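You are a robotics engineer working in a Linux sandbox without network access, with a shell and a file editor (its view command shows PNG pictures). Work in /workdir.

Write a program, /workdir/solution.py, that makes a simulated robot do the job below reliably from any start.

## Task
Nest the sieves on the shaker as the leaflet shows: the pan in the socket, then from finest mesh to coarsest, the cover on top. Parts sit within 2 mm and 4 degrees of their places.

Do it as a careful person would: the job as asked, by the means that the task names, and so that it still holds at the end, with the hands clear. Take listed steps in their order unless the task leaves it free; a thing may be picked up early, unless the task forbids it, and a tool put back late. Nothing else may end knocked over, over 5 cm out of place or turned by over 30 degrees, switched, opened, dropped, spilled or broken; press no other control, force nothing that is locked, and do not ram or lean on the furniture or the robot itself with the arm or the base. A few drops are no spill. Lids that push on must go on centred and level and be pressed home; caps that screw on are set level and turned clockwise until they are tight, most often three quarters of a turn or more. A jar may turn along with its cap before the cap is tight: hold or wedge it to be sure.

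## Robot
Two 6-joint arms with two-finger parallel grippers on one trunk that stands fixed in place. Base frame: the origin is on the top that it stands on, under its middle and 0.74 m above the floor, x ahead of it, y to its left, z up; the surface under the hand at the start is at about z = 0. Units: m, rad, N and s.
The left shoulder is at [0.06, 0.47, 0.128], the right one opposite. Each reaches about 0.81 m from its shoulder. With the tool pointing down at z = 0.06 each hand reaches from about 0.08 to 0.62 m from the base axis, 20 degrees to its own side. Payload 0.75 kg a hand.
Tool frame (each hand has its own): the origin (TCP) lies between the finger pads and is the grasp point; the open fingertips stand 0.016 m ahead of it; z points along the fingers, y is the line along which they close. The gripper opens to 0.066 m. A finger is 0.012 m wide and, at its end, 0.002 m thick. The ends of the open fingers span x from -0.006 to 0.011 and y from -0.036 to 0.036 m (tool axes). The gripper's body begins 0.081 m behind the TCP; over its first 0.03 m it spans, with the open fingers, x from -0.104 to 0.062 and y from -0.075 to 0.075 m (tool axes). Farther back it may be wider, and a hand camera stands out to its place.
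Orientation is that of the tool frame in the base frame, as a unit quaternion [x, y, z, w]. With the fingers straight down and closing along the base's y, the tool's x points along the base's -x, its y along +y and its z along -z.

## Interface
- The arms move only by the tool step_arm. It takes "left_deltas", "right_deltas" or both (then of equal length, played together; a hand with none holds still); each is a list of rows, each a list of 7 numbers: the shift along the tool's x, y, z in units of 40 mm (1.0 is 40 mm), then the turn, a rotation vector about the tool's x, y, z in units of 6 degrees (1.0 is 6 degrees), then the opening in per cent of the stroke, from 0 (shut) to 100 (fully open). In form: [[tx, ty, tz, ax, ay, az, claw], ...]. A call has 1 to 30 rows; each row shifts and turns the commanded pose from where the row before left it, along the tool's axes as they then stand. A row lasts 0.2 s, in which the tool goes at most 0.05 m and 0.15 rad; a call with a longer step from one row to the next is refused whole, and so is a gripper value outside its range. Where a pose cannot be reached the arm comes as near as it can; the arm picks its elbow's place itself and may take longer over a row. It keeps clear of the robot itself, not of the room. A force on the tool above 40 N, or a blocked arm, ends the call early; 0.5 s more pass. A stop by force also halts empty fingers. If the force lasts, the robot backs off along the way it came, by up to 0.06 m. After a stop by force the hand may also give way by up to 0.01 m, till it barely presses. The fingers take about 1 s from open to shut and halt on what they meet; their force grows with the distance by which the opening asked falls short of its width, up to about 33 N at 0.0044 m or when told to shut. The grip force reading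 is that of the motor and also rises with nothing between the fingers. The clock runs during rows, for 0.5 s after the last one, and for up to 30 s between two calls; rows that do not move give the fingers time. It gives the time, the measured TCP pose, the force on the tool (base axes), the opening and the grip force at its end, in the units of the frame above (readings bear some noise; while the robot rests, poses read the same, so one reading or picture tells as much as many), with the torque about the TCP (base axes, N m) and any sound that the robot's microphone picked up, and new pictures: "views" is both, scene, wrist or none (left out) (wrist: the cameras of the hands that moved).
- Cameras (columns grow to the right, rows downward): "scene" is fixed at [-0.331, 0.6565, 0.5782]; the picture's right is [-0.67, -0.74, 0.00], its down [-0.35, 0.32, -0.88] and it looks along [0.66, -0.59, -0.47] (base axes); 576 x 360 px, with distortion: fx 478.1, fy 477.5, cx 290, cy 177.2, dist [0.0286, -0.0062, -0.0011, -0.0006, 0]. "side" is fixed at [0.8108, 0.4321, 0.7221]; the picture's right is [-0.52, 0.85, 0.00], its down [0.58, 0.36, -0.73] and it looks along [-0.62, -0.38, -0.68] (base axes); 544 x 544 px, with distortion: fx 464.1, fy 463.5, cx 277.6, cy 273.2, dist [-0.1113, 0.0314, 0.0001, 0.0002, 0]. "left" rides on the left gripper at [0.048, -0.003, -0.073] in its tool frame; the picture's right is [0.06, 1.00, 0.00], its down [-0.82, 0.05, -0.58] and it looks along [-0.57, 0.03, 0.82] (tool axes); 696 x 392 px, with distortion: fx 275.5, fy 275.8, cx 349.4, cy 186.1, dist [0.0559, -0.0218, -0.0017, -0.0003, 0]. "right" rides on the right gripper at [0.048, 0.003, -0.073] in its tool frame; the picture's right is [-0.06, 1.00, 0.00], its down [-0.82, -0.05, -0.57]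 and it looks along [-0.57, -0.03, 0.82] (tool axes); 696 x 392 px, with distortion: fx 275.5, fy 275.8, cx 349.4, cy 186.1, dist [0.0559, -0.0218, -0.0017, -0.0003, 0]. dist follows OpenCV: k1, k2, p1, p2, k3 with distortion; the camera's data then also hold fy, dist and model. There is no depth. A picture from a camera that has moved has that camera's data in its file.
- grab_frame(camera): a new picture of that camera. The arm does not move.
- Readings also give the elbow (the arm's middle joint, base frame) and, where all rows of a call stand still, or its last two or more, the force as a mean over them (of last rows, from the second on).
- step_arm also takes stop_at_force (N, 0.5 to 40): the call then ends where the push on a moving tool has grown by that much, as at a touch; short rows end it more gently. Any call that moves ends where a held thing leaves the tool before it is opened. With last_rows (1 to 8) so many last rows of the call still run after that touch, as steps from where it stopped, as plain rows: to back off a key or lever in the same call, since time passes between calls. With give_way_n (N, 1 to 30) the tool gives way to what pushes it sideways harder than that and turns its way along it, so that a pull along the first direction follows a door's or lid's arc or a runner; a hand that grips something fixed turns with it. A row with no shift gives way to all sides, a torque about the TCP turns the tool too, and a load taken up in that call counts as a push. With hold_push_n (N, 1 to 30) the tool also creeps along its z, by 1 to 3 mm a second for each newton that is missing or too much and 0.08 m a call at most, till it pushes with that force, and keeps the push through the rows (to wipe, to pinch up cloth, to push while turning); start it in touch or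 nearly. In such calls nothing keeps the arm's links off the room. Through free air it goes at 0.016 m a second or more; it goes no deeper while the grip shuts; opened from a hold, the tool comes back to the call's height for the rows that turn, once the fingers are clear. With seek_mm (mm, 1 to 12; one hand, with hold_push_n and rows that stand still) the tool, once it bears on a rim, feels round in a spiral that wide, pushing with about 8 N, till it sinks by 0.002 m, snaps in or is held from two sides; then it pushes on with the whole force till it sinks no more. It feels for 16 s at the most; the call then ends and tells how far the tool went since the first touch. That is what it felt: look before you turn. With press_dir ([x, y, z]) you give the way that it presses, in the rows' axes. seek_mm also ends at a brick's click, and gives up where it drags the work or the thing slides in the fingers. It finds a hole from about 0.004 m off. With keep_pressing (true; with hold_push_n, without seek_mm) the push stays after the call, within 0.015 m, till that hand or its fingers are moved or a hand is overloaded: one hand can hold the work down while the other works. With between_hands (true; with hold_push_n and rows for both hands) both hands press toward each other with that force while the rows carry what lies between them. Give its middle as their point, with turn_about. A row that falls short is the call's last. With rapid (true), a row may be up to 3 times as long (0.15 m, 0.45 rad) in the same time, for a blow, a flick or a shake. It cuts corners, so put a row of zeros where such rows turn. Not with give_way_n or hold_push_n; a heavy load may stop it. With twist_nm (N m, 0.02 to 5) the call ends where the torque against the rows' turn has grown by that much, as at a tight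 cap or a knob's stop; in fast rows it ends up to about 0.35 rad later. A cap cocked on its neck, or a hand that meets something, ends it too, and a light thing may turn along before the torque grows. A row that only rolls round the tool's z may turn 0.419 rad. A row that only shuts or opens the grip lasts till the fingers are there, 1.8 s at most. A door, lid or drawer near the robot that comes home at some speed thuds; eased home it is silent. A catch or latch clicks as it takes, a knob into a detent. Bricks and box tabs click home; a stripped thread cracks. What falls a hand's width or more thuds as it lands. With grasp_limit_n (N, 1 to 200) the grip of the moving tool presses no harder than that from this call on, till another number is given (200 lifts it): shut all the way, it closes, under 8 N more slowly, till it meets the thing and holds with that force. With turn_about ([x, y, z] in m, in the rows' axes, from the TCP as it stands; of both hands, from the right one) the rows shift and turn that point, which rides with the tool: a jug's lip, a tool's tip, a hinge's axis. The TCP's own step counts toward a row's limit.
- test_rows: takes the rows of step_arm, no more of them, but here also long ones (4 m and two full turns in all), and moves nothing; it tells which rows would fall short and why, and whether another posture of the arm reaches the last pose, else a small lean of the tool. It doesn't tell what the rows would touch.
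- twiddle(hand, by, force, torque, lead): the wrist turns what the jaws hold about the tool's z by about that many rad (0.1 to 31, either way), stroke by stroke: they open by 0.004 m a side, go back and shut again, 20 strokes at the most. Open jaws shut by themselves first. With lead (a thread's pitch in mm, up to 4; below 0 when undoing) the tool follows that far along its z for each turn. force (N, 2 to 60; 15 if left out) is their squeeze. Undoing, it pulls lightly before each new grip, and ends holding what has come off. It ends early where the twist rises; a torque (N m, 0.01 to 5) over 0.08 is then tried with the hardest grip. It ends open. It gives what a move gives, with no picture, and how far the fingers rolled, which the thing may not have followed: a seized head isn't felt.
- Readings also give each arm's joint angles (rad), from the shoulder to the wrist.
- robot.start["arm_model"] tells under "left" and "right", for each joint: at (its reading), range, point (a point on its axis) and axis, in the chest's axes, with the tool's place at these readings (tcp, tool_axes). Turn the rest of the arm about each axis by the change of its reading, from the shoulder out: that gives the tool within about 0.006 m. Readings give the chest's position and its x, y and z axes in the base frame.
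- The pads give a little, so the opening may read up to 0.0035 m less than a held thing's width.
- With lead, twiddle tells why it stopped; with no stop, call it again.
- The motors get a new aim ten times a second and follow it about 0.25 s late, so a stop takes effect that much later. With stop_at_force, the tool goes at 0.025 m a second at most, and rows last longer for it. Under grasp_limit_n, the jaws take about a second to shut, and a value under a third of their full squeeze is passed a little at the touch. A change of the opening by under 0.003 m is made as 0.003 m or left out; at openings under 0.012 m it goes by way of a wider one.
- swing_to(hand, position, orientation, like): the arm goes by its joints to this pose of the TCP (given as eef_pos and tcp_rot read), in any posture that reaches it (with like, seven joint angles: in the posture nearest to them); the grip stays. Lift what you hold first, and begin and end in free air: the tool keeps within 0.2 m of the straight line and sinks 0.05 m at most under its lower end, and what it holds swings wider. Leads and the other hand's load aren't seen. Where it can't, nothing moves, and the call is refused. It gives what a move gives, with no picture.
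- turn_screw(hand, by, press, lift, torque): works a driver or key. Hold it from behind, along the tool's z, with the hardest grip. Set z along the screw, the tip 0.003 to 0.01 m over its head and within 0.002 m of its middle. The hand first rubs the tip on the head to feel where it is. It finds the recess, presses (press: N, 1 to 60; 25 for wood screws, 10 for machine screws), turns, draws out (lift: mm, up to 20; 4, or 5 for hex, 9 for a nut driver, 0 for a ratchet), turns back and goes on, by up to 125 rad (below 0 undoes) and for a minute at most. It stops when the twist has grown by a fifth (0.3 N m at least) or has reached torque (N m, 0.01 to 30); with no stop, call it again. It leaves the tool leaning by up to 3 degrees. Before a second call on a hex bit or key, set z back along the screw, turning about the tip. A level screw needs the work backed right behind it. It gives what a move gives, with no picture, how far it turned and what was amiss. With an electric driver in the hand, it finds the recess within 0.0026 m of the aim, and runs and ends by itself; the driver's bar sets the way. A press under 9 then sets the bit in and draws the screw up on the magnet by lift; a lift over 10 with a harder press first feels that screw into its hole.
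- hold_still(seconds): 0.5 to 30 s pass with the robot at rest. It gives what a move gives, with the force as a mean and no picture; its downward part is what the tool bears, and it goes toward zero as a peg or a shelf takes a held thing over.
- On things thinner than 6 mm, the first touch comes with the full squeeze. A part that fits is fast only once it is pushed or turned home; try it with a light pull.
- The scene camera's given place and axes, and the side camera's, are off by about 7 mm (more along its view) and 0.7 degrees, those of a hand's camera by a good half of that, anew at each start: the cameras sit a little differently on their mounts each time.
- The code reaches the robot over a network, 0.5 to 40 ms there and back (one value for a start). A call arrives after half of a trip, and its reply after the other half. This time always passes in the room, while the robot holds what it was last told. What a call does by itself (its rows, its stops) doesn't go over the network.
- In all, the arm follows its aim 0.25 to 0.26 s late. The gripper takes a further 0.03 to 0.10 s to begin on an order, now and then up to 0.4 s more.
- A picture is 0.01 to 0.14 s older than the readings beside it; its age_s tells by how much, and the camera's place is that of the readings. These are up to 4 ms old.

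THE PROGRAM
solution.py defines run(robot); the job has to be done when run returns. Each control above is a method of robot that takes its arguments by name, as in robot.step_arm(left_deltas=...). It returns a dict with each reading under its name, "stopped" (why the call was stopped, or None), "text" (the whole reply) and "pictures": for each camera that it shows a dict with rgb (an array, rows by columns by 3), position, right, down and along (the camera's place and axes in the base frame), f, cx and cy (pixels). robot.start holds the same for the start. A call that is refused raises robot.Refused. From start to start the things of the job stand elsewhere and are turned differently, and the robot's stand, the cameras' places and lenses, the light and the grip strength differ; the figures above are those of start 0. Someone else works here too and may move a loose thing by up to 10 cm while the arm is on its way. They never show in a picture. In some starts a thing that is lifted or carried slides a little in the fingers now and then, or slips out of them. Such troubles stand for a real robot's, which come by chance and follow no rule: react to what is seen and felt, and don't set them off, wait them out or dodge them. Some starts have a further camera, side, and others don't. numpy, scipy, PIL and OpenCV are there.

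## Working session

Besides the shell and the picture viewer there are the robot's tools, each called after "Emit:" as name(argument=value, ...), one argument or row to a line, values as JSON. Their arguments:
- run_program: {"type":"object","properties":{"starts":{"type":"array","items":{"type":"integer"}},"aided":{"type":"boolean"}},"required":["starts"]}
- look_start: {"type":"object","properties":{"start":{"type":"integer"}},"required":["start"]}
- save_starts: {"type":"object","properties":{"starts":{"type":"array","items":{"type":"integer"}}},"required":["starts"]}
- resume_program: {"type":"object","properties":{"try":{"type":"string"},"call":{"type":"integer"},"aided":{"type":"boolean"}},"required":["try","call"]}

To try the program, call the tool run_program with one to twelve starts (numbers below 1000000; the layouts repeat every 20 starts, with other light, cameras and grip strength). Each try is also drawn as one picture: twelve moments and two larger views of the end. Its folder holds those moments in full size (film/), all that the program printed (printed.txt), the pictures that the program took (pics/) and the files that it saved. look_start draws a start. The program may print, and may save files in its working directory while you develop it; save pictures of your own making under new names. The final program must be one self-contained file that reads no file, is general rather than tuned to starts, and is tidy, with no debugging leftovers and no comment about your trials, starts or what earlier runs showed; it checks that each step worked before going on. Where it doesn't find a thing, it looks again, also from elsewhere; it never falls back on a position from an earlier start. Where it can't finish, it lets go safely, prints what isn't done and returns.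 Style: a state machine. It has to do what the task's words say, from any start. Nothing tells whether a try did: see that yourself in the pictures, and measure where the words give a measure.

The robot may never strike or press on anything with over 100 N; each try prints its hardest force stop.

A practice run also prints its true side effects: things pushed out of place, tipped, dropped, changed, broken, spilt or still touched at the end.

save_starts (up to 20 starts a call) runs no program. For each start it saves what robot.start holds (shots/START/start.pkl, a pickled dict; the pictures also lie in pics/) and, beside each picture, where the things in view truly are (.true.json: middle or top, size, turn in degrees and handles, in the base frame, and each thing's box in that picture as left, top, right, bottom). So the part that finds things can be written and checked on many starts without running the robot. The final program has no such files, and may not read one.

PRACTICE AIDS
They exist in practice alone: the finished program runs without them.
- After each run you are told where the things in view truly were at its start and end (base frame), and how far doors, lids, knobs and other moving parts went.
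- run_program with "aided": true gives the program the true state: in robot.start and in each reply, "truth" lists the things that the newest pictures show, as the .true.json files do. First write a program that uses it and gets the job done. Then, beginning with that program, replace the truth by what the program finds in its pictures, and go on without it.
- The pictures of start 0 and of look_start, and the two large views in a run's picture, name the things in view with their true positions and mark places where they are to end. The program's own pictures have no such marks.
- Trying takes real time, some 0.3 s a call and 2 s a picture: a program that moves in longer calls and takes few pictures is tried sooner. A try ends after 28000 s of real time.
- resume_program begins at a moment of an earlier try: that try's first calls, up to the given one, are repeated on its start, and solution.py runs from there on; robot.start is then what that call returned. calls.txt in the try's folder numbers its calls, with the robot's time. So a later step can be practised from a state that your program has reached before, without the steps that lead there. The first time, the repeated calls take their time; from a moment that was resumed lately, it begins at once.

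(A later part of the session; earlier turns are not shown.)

View /workdir/tmp/b.png

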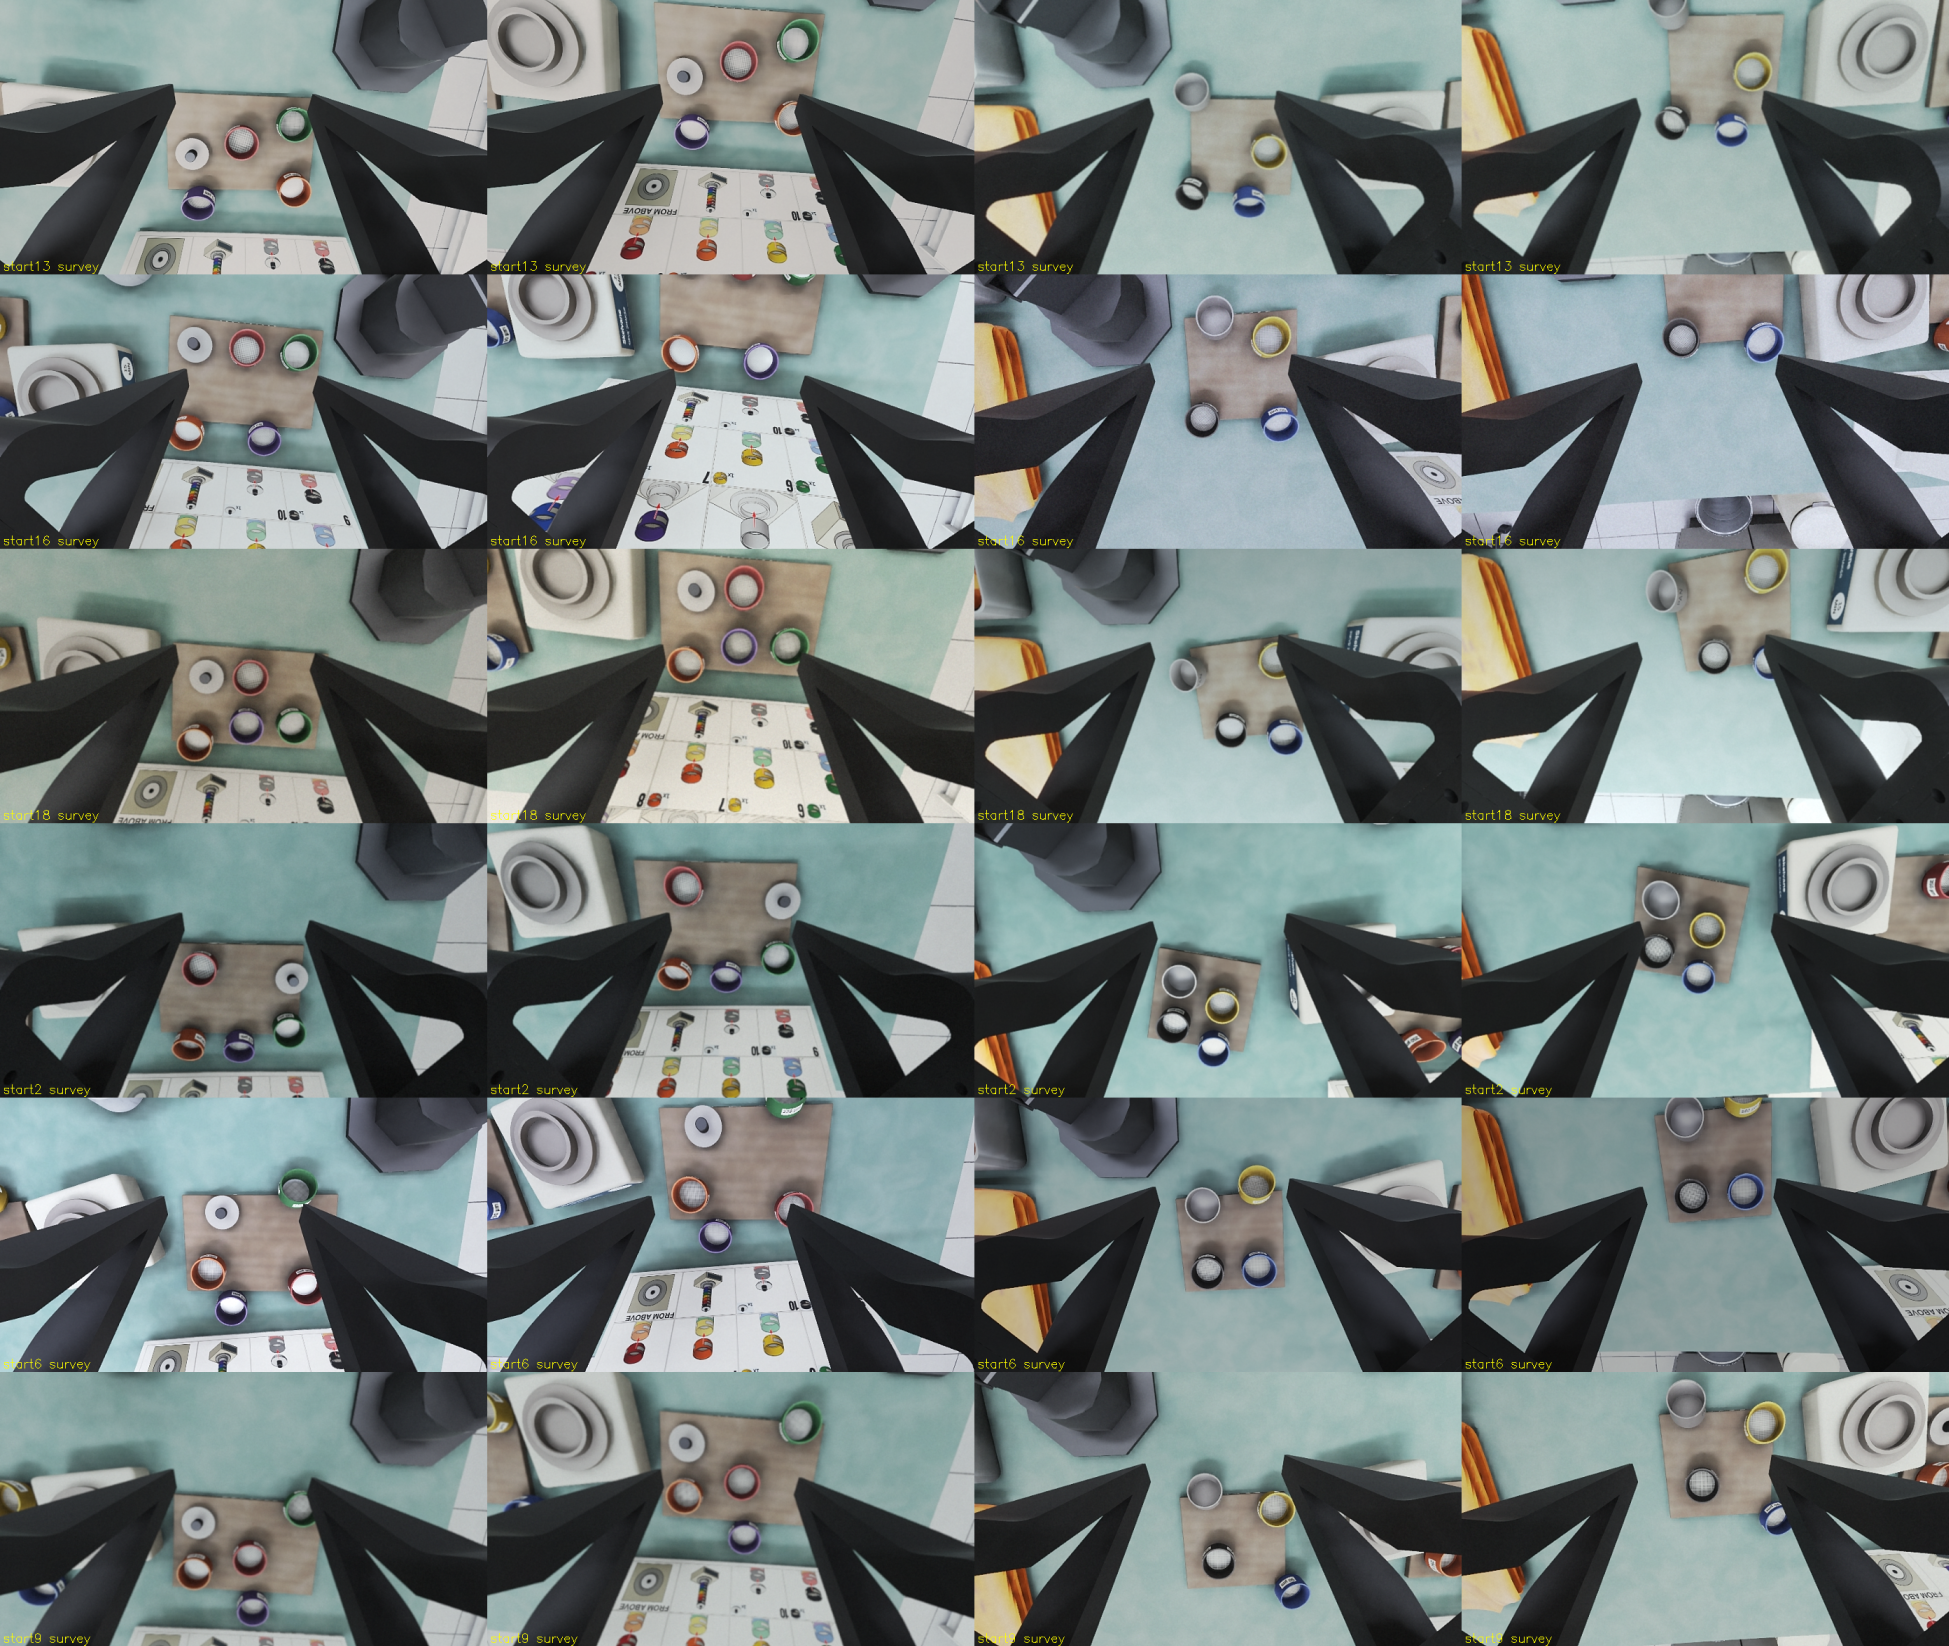

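View /workdir/tmp/a.png

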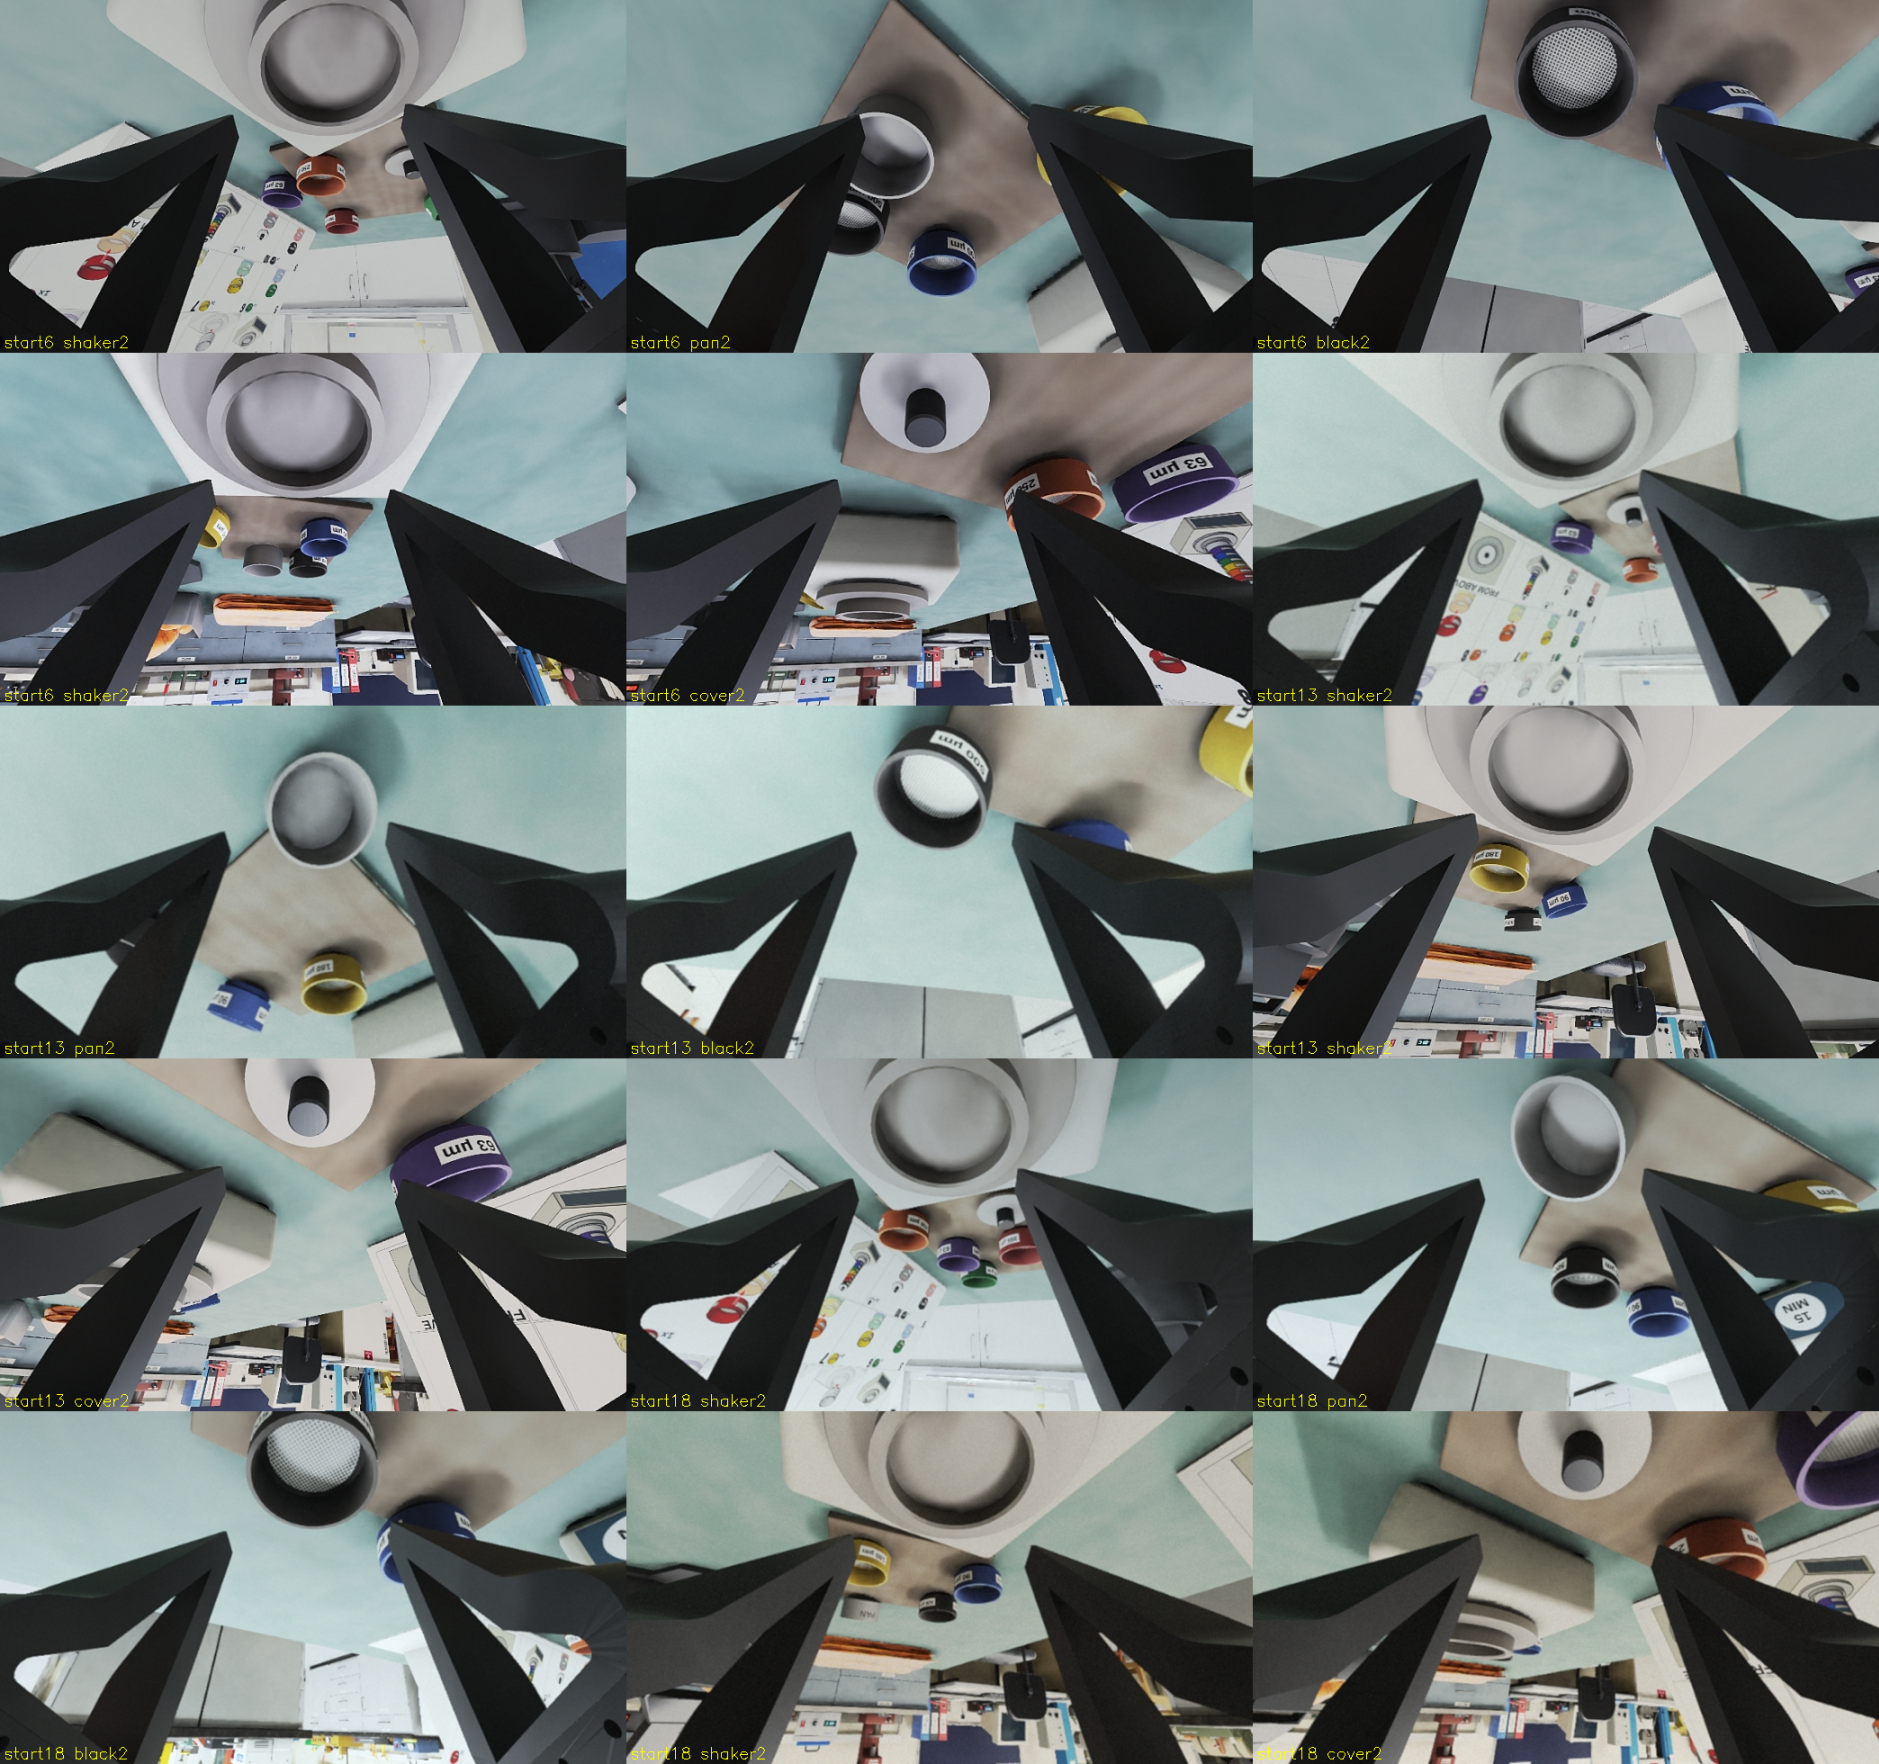

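```bash
cd /workdir; ls; ls dev runs; cat dev/lib1.py; cat dev/exp3.py
```

```text
dev
pics
runs
shots
solution.py
start0
tmp
dev:
an1.py
exp2.py
exp3.py
exp4.py
lib0.py
lib1.py
mont.py
ov.py
ov2.py
show.py

runs:
002_start0
003_start0
004_start1
005_start1
006_start1
007_start13
007_start16
007_start18
007_start2
007_start6
007_start9
import numpy as np, pickle, time
from scipy.spatial.transform import Rotation
np.set_printoptions(precision=4, suppress=True, linewidth=200)
JOINTS=[0,1,3,4,5,6]
UP=np.array([0.,0,1])
def unit(v): return v/np.linalg.norm(v,axis=-1,keepdims=True)
def turn(v):
    a=np.linalg.norm(v)
    if a<1e-12: return np.eye(3)
    x,y,z=np.asarray(v)/a
    K=np.array([[0,-z,y],[z,0,-x],[-y,x,0]])
    return np.eye(3)+np.sin(a)*K+(1-np.cos(a))*K@K
def rotvec(R): return Rotation.from_matrix(R).as_rotvec()
def ori(az,tilt): return turn([0,0,np.radians(az)])@turn([0,-np.radians(tilt),0])@np.diag([-1.,1,-1])
class Arm:
    def __init__(s,robot,name,log):
        s.robot,s.name,s.log=robot,name,log
        start=robot.start
        m=start['arm_model'][name]; c=np.array(start['chest position']); A=np.array(start['chest axes']).T
        s.q0=np.array(m['at'])[JOINTS]; s.pt=np.array(m['point'])[JOINTS]@A.T+c; s.ax=unit(np.array(m['axis'])[JOINTS]@A.T)
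        s.p0=A@np.array(m['tcp'])+c; s.R0=Rotation.from_matrix(A@np.array(m['tool_axes']).T).as_matrix(); s.rng=np.array(m['range'])[JOINTS]
        s.slack=np.array([5,16,11,8.5,9.5,9])*1e-3; s.lead=np.zeros(6); s.way=np.zeros(6); s.claw=100
        s.read(start); s.aim=(s.p,s.R)
    def fk(s,q):
        R=np.eye(3); t=np.zeros(3); ax=[]; pt=[]
        for i in range(6):
            ax.append(R@s.ax[i]); pt.append(R@s.pt[i]+t)
            Q=turn(s.ax[i]*(q[i]-s.q0[i])); t=t+R@(s.pt[i]-Q@s.pt[i]); R=R@Q
        p=R@s.p0+t; ax=np.array(ax)
        return p,R@s.R0,np.vstack([np.cross(ax,p-np.array(pt)).T,ax.T])
    def read(s,r):
        s.reply=r
        q=np.array(r[s.name+'_joint angles'])[JOINTS]
        p,R,J=s.fk(q); A=J[:3]/1e-4
        s.q=q+np.linalg.solve(A.T@A+np.eye(6)/4e-4**2,A.T@(np.array(r[s.name+'_eef_pos'])-p)/1e-4)
        s.p,s.R,_=s.fk(s.q)
    def ik(s,p,R,q=None):
        if q is None:
            d=p+R[:,2]*-0.2-s.pt[1]; 
            az0=np.arctan2(*(s.p0-s.pt[1])[1::-1]); q=np.array([s.q0[0]+(np.arctan2(d[1],d[0])-az0)*s.ax[0][2],0.1,1.5,0,1.0,0])
        q=np.array(q,float)
        for i in range(60):
            a,B,J=s.fk(q); e=np.r_[p-a,0.2*rotvec(R@B.T)]; J[3:]*=0.2
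            if abs(e).max()<2e-6: break
            d=np.linalg.solve(J.T@J+1e-5*np.eye(6),J.T@e); q=np.clip(q+d*min(1,0.4/abs(d).max()),s.rng[:,0]+0.04,s.rng[:,1]-0.04)
        return q,abs(e).max()
    def send(s,poses,tag='',**k):
        rows=[]
        for b,B in poses:
            a,A=s.aim
            w=rotvec(A.T@B); n=int(max(np.linalg.norm(b-a)/0.045,np.linalg.norm(w)/0.13))+1
            for i in range(n): rows.append([float(x) for x in np.r_[(A@turn(w*i/n)).T@(b-a)/n/0.04,w/n/np.radians(6),s.claw]])
            s.aim=(b,B)
        while len(rows)>30:
            s.robot.step_arm(**{s.name+'_deltas':rows[:30]}); rows=rows[30:]
        r=s.robot.step_arm(**{s.name+'_deltas':rows},**k); s.read(r)
        if r['stopped']: print('STOP',r['stopped'])
        return r
    def travel(s,goals):
        u=s.ik(*s.aim,s.q)[0]; poses=[]
        for g in goals:
            d=g-u; n=int(max(np.linalg.norm(s.fk(u)[2][:3]@d)/0.025,np.linalg.norm(d)/0.1))+2
            t=np.arange(1,n+1)/n; t=0.5*t+0.25*(1-np.cos(np.pi*t))
            poses+=[s.fk(u+d*x)[:2] for x in t]; u=g
        return s.send(poses)
    def settle(s,p,tol=0.0005,n=10):
        es=[]
        for i in range(n):
            e=p-s.p; es.append((e*1000).round(1))
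            if np.linalg.norm(e*[1,1,0.4])<tol: break
            s.send([(s.aim[0]+e,s.aim[1])])
        print('settle',len(es)-1,*es)
    def look(s,tag):
        r=s.robot.grab_frame(camera=s.name)
        s.log.append(dict(s.reply,tag=tag,hand=s.name,q=s.q,pictures=r['pictures'],truth=r.get('truth'),text=r['text']))
def run(robot):
    log=[dict(robot.start,tag='start')]
    A={h:Arm(robot,h,log) for h in ('left','right')}
    T={t['name'].split()[0] if 'test' in t['name'] else t['name'].split()[-1]:t for t in robot.start['truth']}
    def go(h,p,R,tag,via=None,fine=True,views='wrist'):
        a=A[h]; q,e=a.ik(np.array(p,float),R)
        if e>1e-3: print('unreachable',tag,e); return
        a.travel([q])
        if tag[-1]=='2': a.settle(np.array(p))
        if fine and views: a.look(tag)
    def radial(h,c): 
        d=np.array(c)-A[h].pt[1]; return np.degrees(np.arctan2(d[1],d[0]))
    try:
        s=np.array(T['shaker']['centre'])
        for h,y in (('left',0.2),('right',-0.28)):
            go(h,[0.20,y,0.27],ori(0,-25),'survey')
            go(h,[0.32,y,0.27],ori(0,-20),'survey')
            go(h,[0.22,np.sign(y)*0.33,0.27],ori(-np.sign(y)*30,0),'park',views=None)
        for h,names in (('right',['pan','black','blue']),('left',['cover','red'])):
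            sg=1 if h=='left' else -1
            go(h,[0.25,-0.1 if sg<0 else 0.05,0.25],ori(-sg*40,-5),'shaker0')
            az=radial(h,s)
            go(h,s+[0,0,0.13],ori(az,25),'shaker1')
            go(h,s+[0,0,0.085],ori(az,25),'shaker2')
            go(h,s+[0,0,0.16],ori(az,25),'up',fine=False)
            for n in names:
                c=np.array(T[n]['centre']); az=radial(h,c); r=np.linalg.norm((c-A[h].pt[1])[:2])
                al=25 if r>0.33 else 10 if r>0.22 else 0
                go(h,c+[0,0,0.17],ori(az,al),'up',fine=False)
                go(h,c+[0,0,0.10],ori(az,al),n+'1')
                go(h,c+[0,0,0.06],ori(az,al),n+'2')
                go(h,c+[0,0,0.17],ori(az,al),'up',fine=False)
            go(h,[0.22,sg*0.33,0.27],ori(-sg*30,0),'park',fine=False)
    finally: pickle.dump(log,open('log.pkl','wb'))
```

```bash
cd /workdir; cat dev/show.py dev/mont.py dev/ov2.py; python3 - <<'E'
import pickle
L=pickle.load(open('runs/007_start2/log.pkl','rb'))
for r in L: print(r['tag'], r.get('hand'), list(r['pictures'].keys()), len(r.get('truth') or []))
print(L[0]['truth'])
print({k:(v if k!='rgb' else v.shape) for k,v in L[1]['pictures']['left'].items()})
print(L[0]['arm_model']['left'])
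E
```

```text
import pickle,cv2,sys,glob
sys.path.insert(0,'/workdir/dev')
from mont import mont
tags=sys.argv[1].split(','); ims=[]
for d in sys.argv[4:]:
    for l in pickle.load(open(d+'/log.pkl','rb'))[1:]:
        if l['tag'] in tags and l.get('pictures'):
            i=l['pictures'][l['hand']]['rgb'][...,::-1].copy(); cv2.putText(i,d.split('_')[-1]+' '+l['tag'],(4,386),0,0.6,(0,255,255),1); ims.append(i)
cv2.imwrite('tmp/a.png',mont(ims,int(sys.argv[2]),float(sys.argv[3])))
import sys,cv2,numpy as np
def mont(ims,cols=2,scale=1.0):
    h=max(i.shape[0] for i in ims); w=max(i.shape[1] for i in ims)
    out=np.zeros((h*((len(ims)+cols-1)//cols),w*cols,3),np.uint8)
    for k,i in enumerate(ims): out[k//cols*h:k//cols*h+i.shape[0],k%cols*w:k%cols*w+i.shape[1]]=i
    return cv2.resize(out,None,fx=scale,fy=scale,interpolation=cv2.INTER_CUBIC if scale>1 else cv2.INTER_AREA) if scale!=1 else out
if __name__=='__main__':
    out,cols,scale=sys.argv[1],int(sys.argv[2]),float(sys.argv[3])
    ims=[]
    for f in sys.argv[4:]:
        i=cv2.imread(f); cv2.putText(i,f.split('/')[-1][:-4],(4,i.shape[0]-6),0,0.5,(0,255,255),1); ims.append(i)
    cv2.imwrite(out,mont(ims,cols,scale))
import pickle,json,glob,numpy as np,cv2,collections
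D=collections.defaultdict(list)
for s in range(20):
    th={}
    for f in glob.glob(f'shots/{s}/pics/*.true.json'):
        for t in json.load(open(f))['things']: th[t['name']]=t
    for n,t in th.items(): D[n].append(t['centre']+t['size']+[t['yaw'],t['tilt']])
    P=np.array([t['centre'] for n,t in th.items() if t['size'][0]<0.07]); d=np.linalg.norm(P[:,None,:2]-P[None,:,:2],axis=2)+np.eye(len(P))
    sh=th['sieve shaker']; 
    c,sn=np.cos(np.radians(sh['yaw'])),np.sin(np.radians(sh['yaw']))
    q=(P[:,:2]-sh['centre'][:2])@np.array([[c,-sn],[sn,c]]); dd=np.linalg.norm(np.maximum(abs(q)-0.075,0),axis=1)
    lf=th['sieve nest leaflet']
    c,sn=np.cos(np.radians(lf['yaw'])),np.sin(np.radians(lf['yaw']))
    q=(P[:,:2]-lf['centre'][:2])@np.array([[c,-sn],[sn,c]]); dl=np.linalg.norm(np.maximum(abs(q)-[0.21,0.0965],0),axis=1)
    print(s,len(P),'min dist',d.min().round(3),'to shaker',dd.min().round(3),'to leaflet',dl.min().round(3),[(n.split()[0],t['tilt']) for n,t in th.items() if t['tilt']], sh['centre'],sh['yaw'])
for n in D:
    a=np.array(D[n]); print(n,len(a),a.min(0),a.max(0))
start None ['scene', 'right', 'left', 'side'] 13
survey left ['left'] 13
survey left ['left'] 13
survey right ['right'] 12
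survey right ['right'] 12
shaker0 right ['right'] 12
shaker1 right ['right'] 13
shaker2 right ['right'] 13
pan1 right ['right'] 12
pan2 right ['right'] 13
black1 right ['right'] 14
black2 right ['right'] 14
blue1 right ['right'] 14
blue2 right ['right'] 14
shaker0 left ['left'] 13
shaker1 left ['left'] 13
shaker2 left ['left'] 13
cover1 left ['left'] 13
cover2 left ['left'] 13
red1 left ['left'] 13
red2 left ['left'] 13
[{'name': 'sieve shaker', 'centre': [0.286, -0.077, 0.042], 'size': [0.15, 0.15, 0.084], 'yaw': 5.0, 'tilt': 0, 'foot_top_z': [0.0, 0.084]}, {'name': 'receiver pan', 'centre': [0.287, -0.346, 0.026], 'size': [0.058, 0.058, 0.031], 'yaw': -103.0, 'tilt': 0, 'foot_top_z': [0.01, 0.041]}, {'name': 'purple test sieve', 'centre': [0.436, 0.181, 0.022], 'size': [0.058, 0.058, 0.031], 'yaw': -119.0, 'tilt': 16, 'foot_top_z': [-0.004, 0.047]}, {'name': 'blue test sieve', 'centre': [0.421, -0.295, 0.026], 'size': [0.058, 0.058, 0.031], 'yaw': -20.0, 'tilt': 0, 'foot_top_z': [0.01, 0.041]}, {'name': 'green test sieve', 'centre': [0.396, 0.272, 0.026], 'size': [0.058, 0.058, 0.031], 'yaw': 166.0, 'tilt': 0, 'foot_top_z': [0.01, 0.041]}, {'name': 'yellow test sieve', 'centre': [0.337, -0.276, 0.026], 'size': [0.058, 0.058, 0.031], 'yaw': 7.0, 'tilt': 0, 'foot_top_z': [0.01, 0.041]}, {'name': 'orange test sieve', 'centre': [0.434, 0.086, 0.022], 'size': [0.058, 0.058, 0.031], 'yaw': -147.0, 'tilt': 17, 'foot_top_z': [-0.005, 0.049]}, {'name': 'red test sieve', 'centre': [0.281, 0.112, 0.026], 'size': [0.058, 0.058, 0.031], 'yaw': -96.0, 'tilt': 0, 'foot_top_z': [0.01, 0.041]}, {'name': 'black test sieve', 'centre': [0.37, -0.365, 0.026], 'size': [0.058, 0.058, 0.031], 'yaw': -103.0, 'tilt': 0, 'foot_top_z': [0.01, 0.041]}, {'name': 'sieve cover', 'centre': [0.3, 0.274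, 0.024], 'size': [0.058, 0.058, 0.027], 'yaw': -147.0, 'tilt': 0, 'foot_top_z': [0.01, 0.037]}, {'name': 'wide sieve board', 'centre': [0.33, 0.16, 0.005], 'size': [0.27, 0.18, 0.01], 'yaw': -90.0, 'tilt': 0, 'foot_top_z': [0.0, 0.01]}, {'name': 'short sieve board', 'centre': [0.338, -0.312, 0.005], 'size': [0.19, 0.18, 0.01], 'yaw': -103.0, 'tilt': 0, 'foot_top_z': [0.0, 0.01]}, {'name': 'sieve nest leaflet', 'centre': [0.609, 0.146, 0.133], 'size': [0.42, 0.193, 0.265], 'yaw': -88.0, 'tilt': 0, 'foot_top_z': [0.0, 0.265]}]
{'position': array([0.1905, 0.1948, 0.3518]), 'right': array([-0.053 ,  0.9981,  0.0308]), 'down': array([0.9825, 0.0466, 0.1799]), 'along': array([ 0.1781,  0.0399, -0.9832]), 'f': 275.5, 'cx': 349.4, 'cy': 186.1, 'fy': 275.8, 'dist': array([ 0.0559, -0.0218, -0.0017, -0.0003,  0.    ]), 'model': 'radial', 'age_s': 0.078, 'rgb': (392, 696, 3)}
{'at': [0.8793, 0.16022, 0.0, 1.23552, -0.00105, 1.75807, 0.87808], 'range': [[-3.05433, 3.05433], [-1.81514, 1.22173], [0.0, 0.0], [0.03491, 3.10669], [-3.05433, 3.05433], [-1.8326, 2.19911], [-3.05433, 3.05433]], 'point': [[0.06, 0.47, -0.048], [0.06, 0.47, 0.0], [0.06, 0.47, 0.0], [0.128, 0.3879, 0.2867], [0.2536, 0.2362, 0.3215], [0.3164, 0.1603, 0.339], [0.3157, 0.1613, 0.2342]], 'axis': [[0.0, 0.0, -1.0], [0.7703, 0.6377, 0.0], [0.0, 0.0, 0.0], [0.7703, 0.6377, 0.0], [-0.6279, 0.7585, -0.1743], [0.7702, 0.6378, 0.001], [0.0069, -0.0099, 0.9999]], 'slides': [False, False, False, False, False, False, False], 'tcp': [0.3151, 0.1623, 0.1392], 'tool_axes': [[-1.0, 0.0002, 0.0061], [0.0003, 1.0, 0.0099], [-0.0061, 0.0099, -0.9999]]}
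```

```bash
cd /workdir; python3 dev/show.py survey,shaker0,shaker1,shaker2,pan1,pan2,cover1,cover2 3 0.9 runs/007_start2
```

```text
(no output)
```

View /workdir/tmp/a.png

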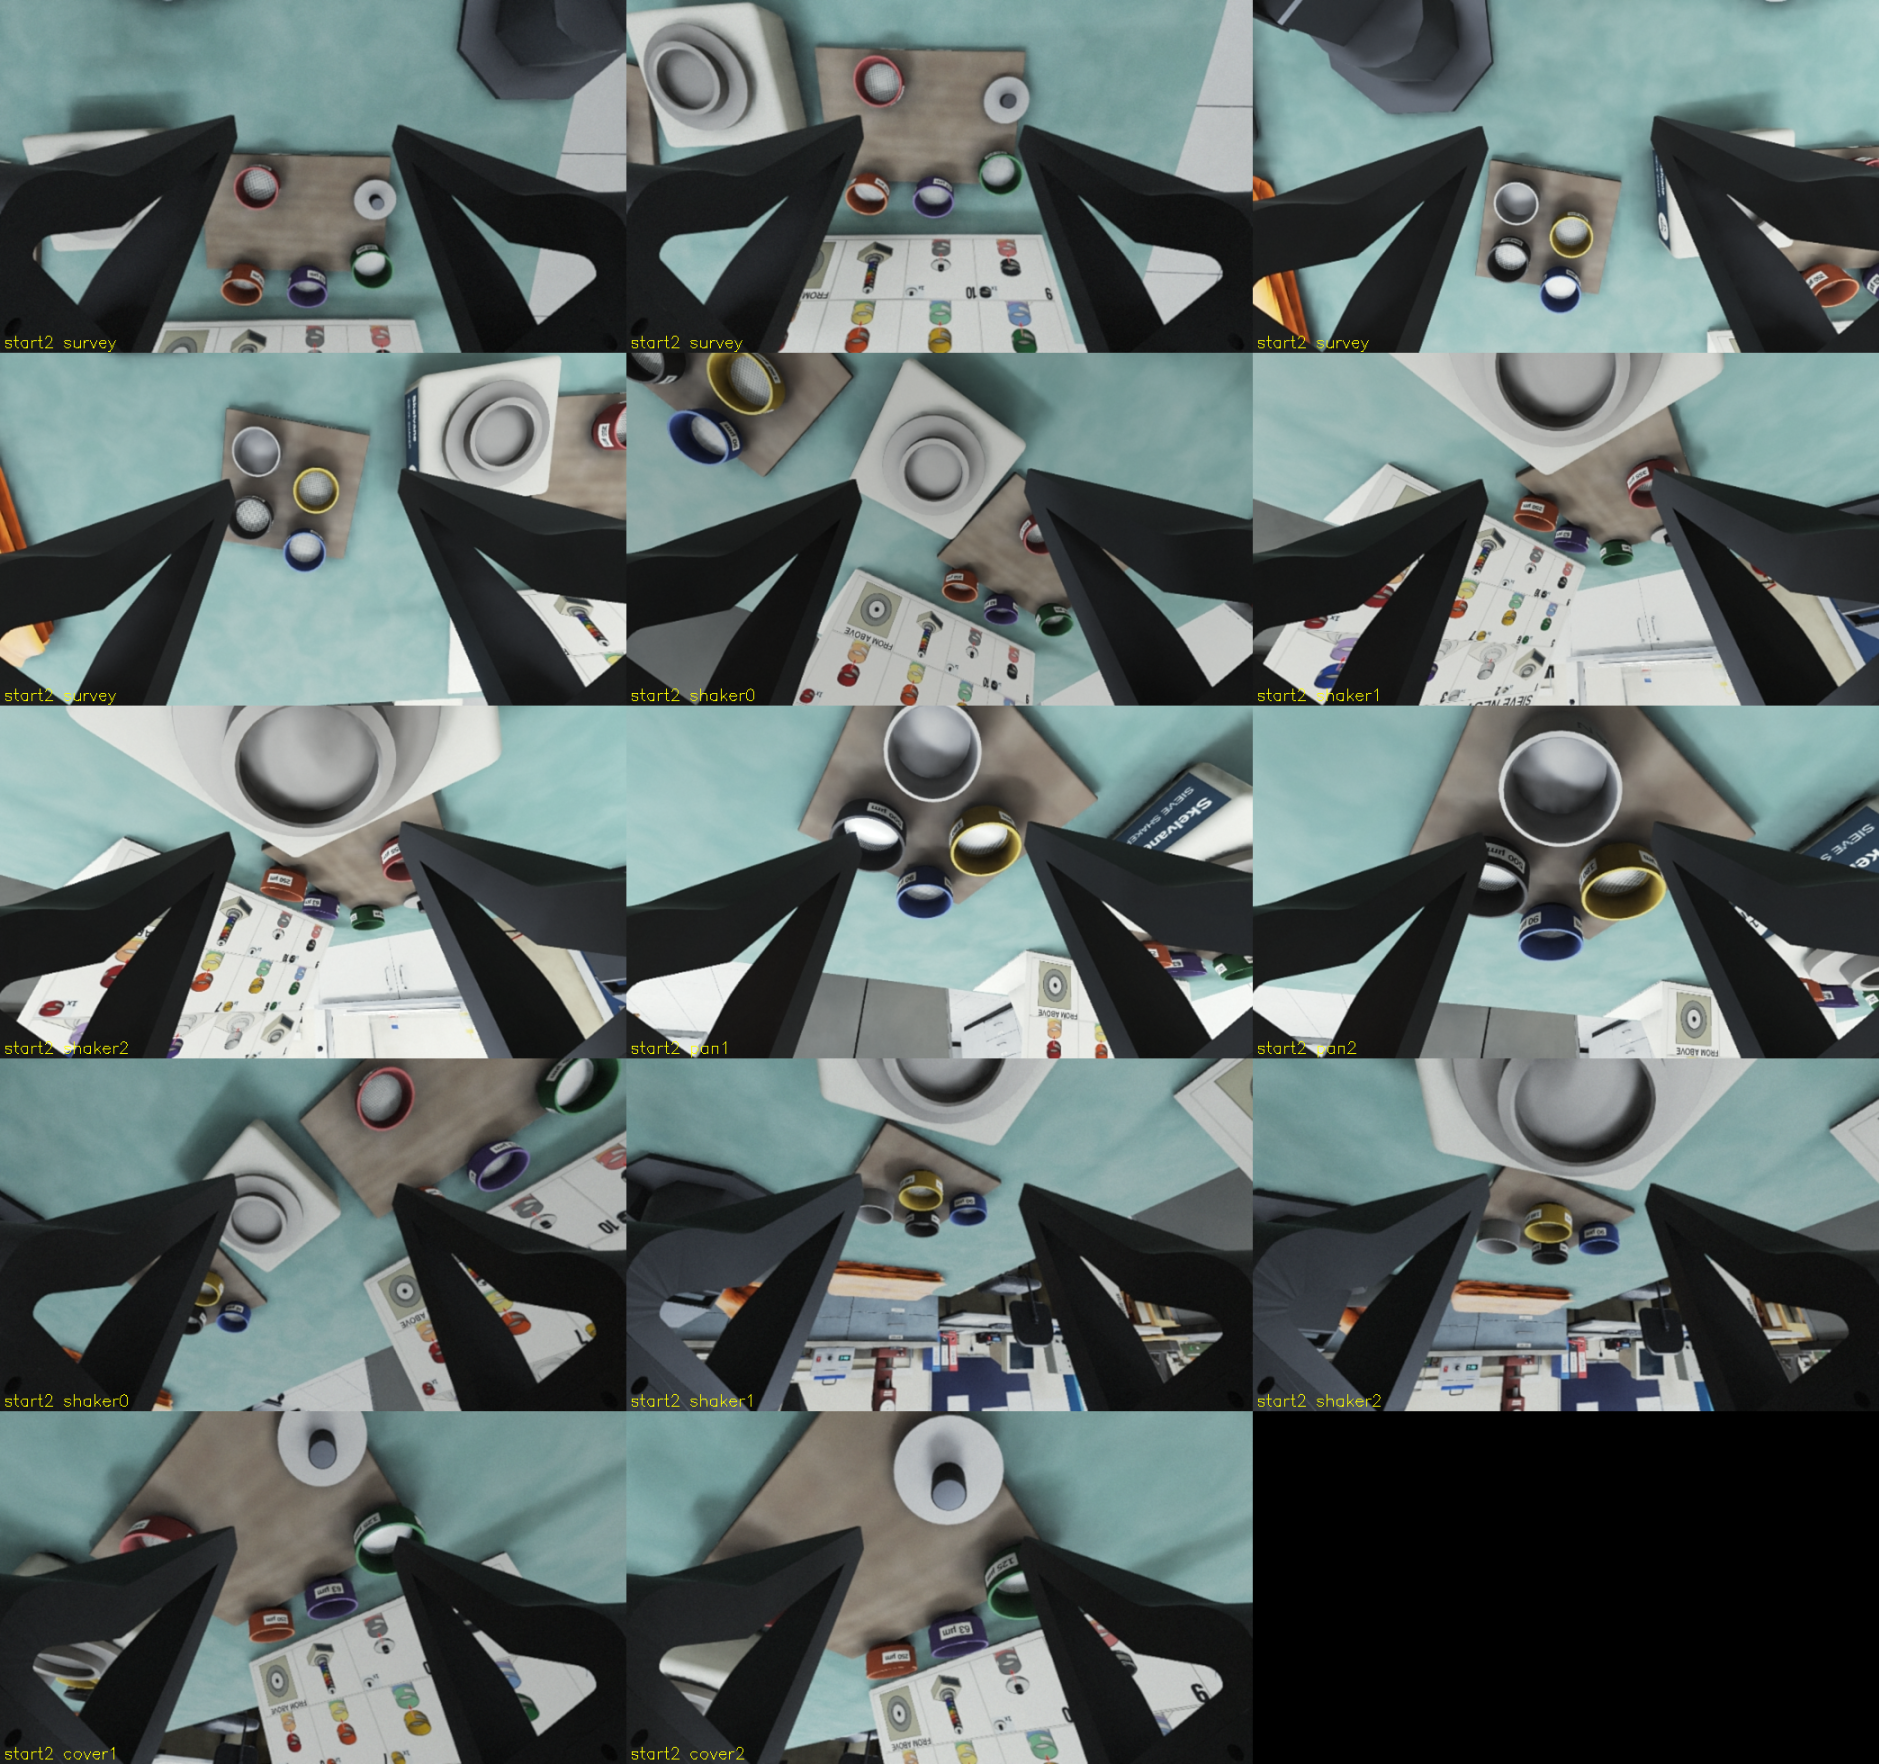

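```bash
cd /workdir; ls runs/003_start0/pics | head -50; python3 dev/mont.py tmp/a.png 2 1.3 runs/003_start0/pics/01[0245]_right.png runs/003_start0/pics/019_left.png runs/003_start0/pics/02[012]_left.png
```

```text
000_left.json
000_left.png
000_right.json
000_right.png
000_scene.json
000_scene.png
000_side.json
000_side.png
004_right.json
004_right.png
008_right.json
008_right.png
011_right.json
011_right.png
012_right.json
012_right.png
014_right.json
014_right.png
015_right.json
015_right.png
018_right.json
018_right.png
018_scene.json
018_scene.png
019_left.json
019_left.png
020_left.json
020_left.png
021_left.json
021_left.png
022_left.json
022_left.png
119_right.json
119_right.png
120_right.json
120_right.png
122_right.json
122_right.png
```

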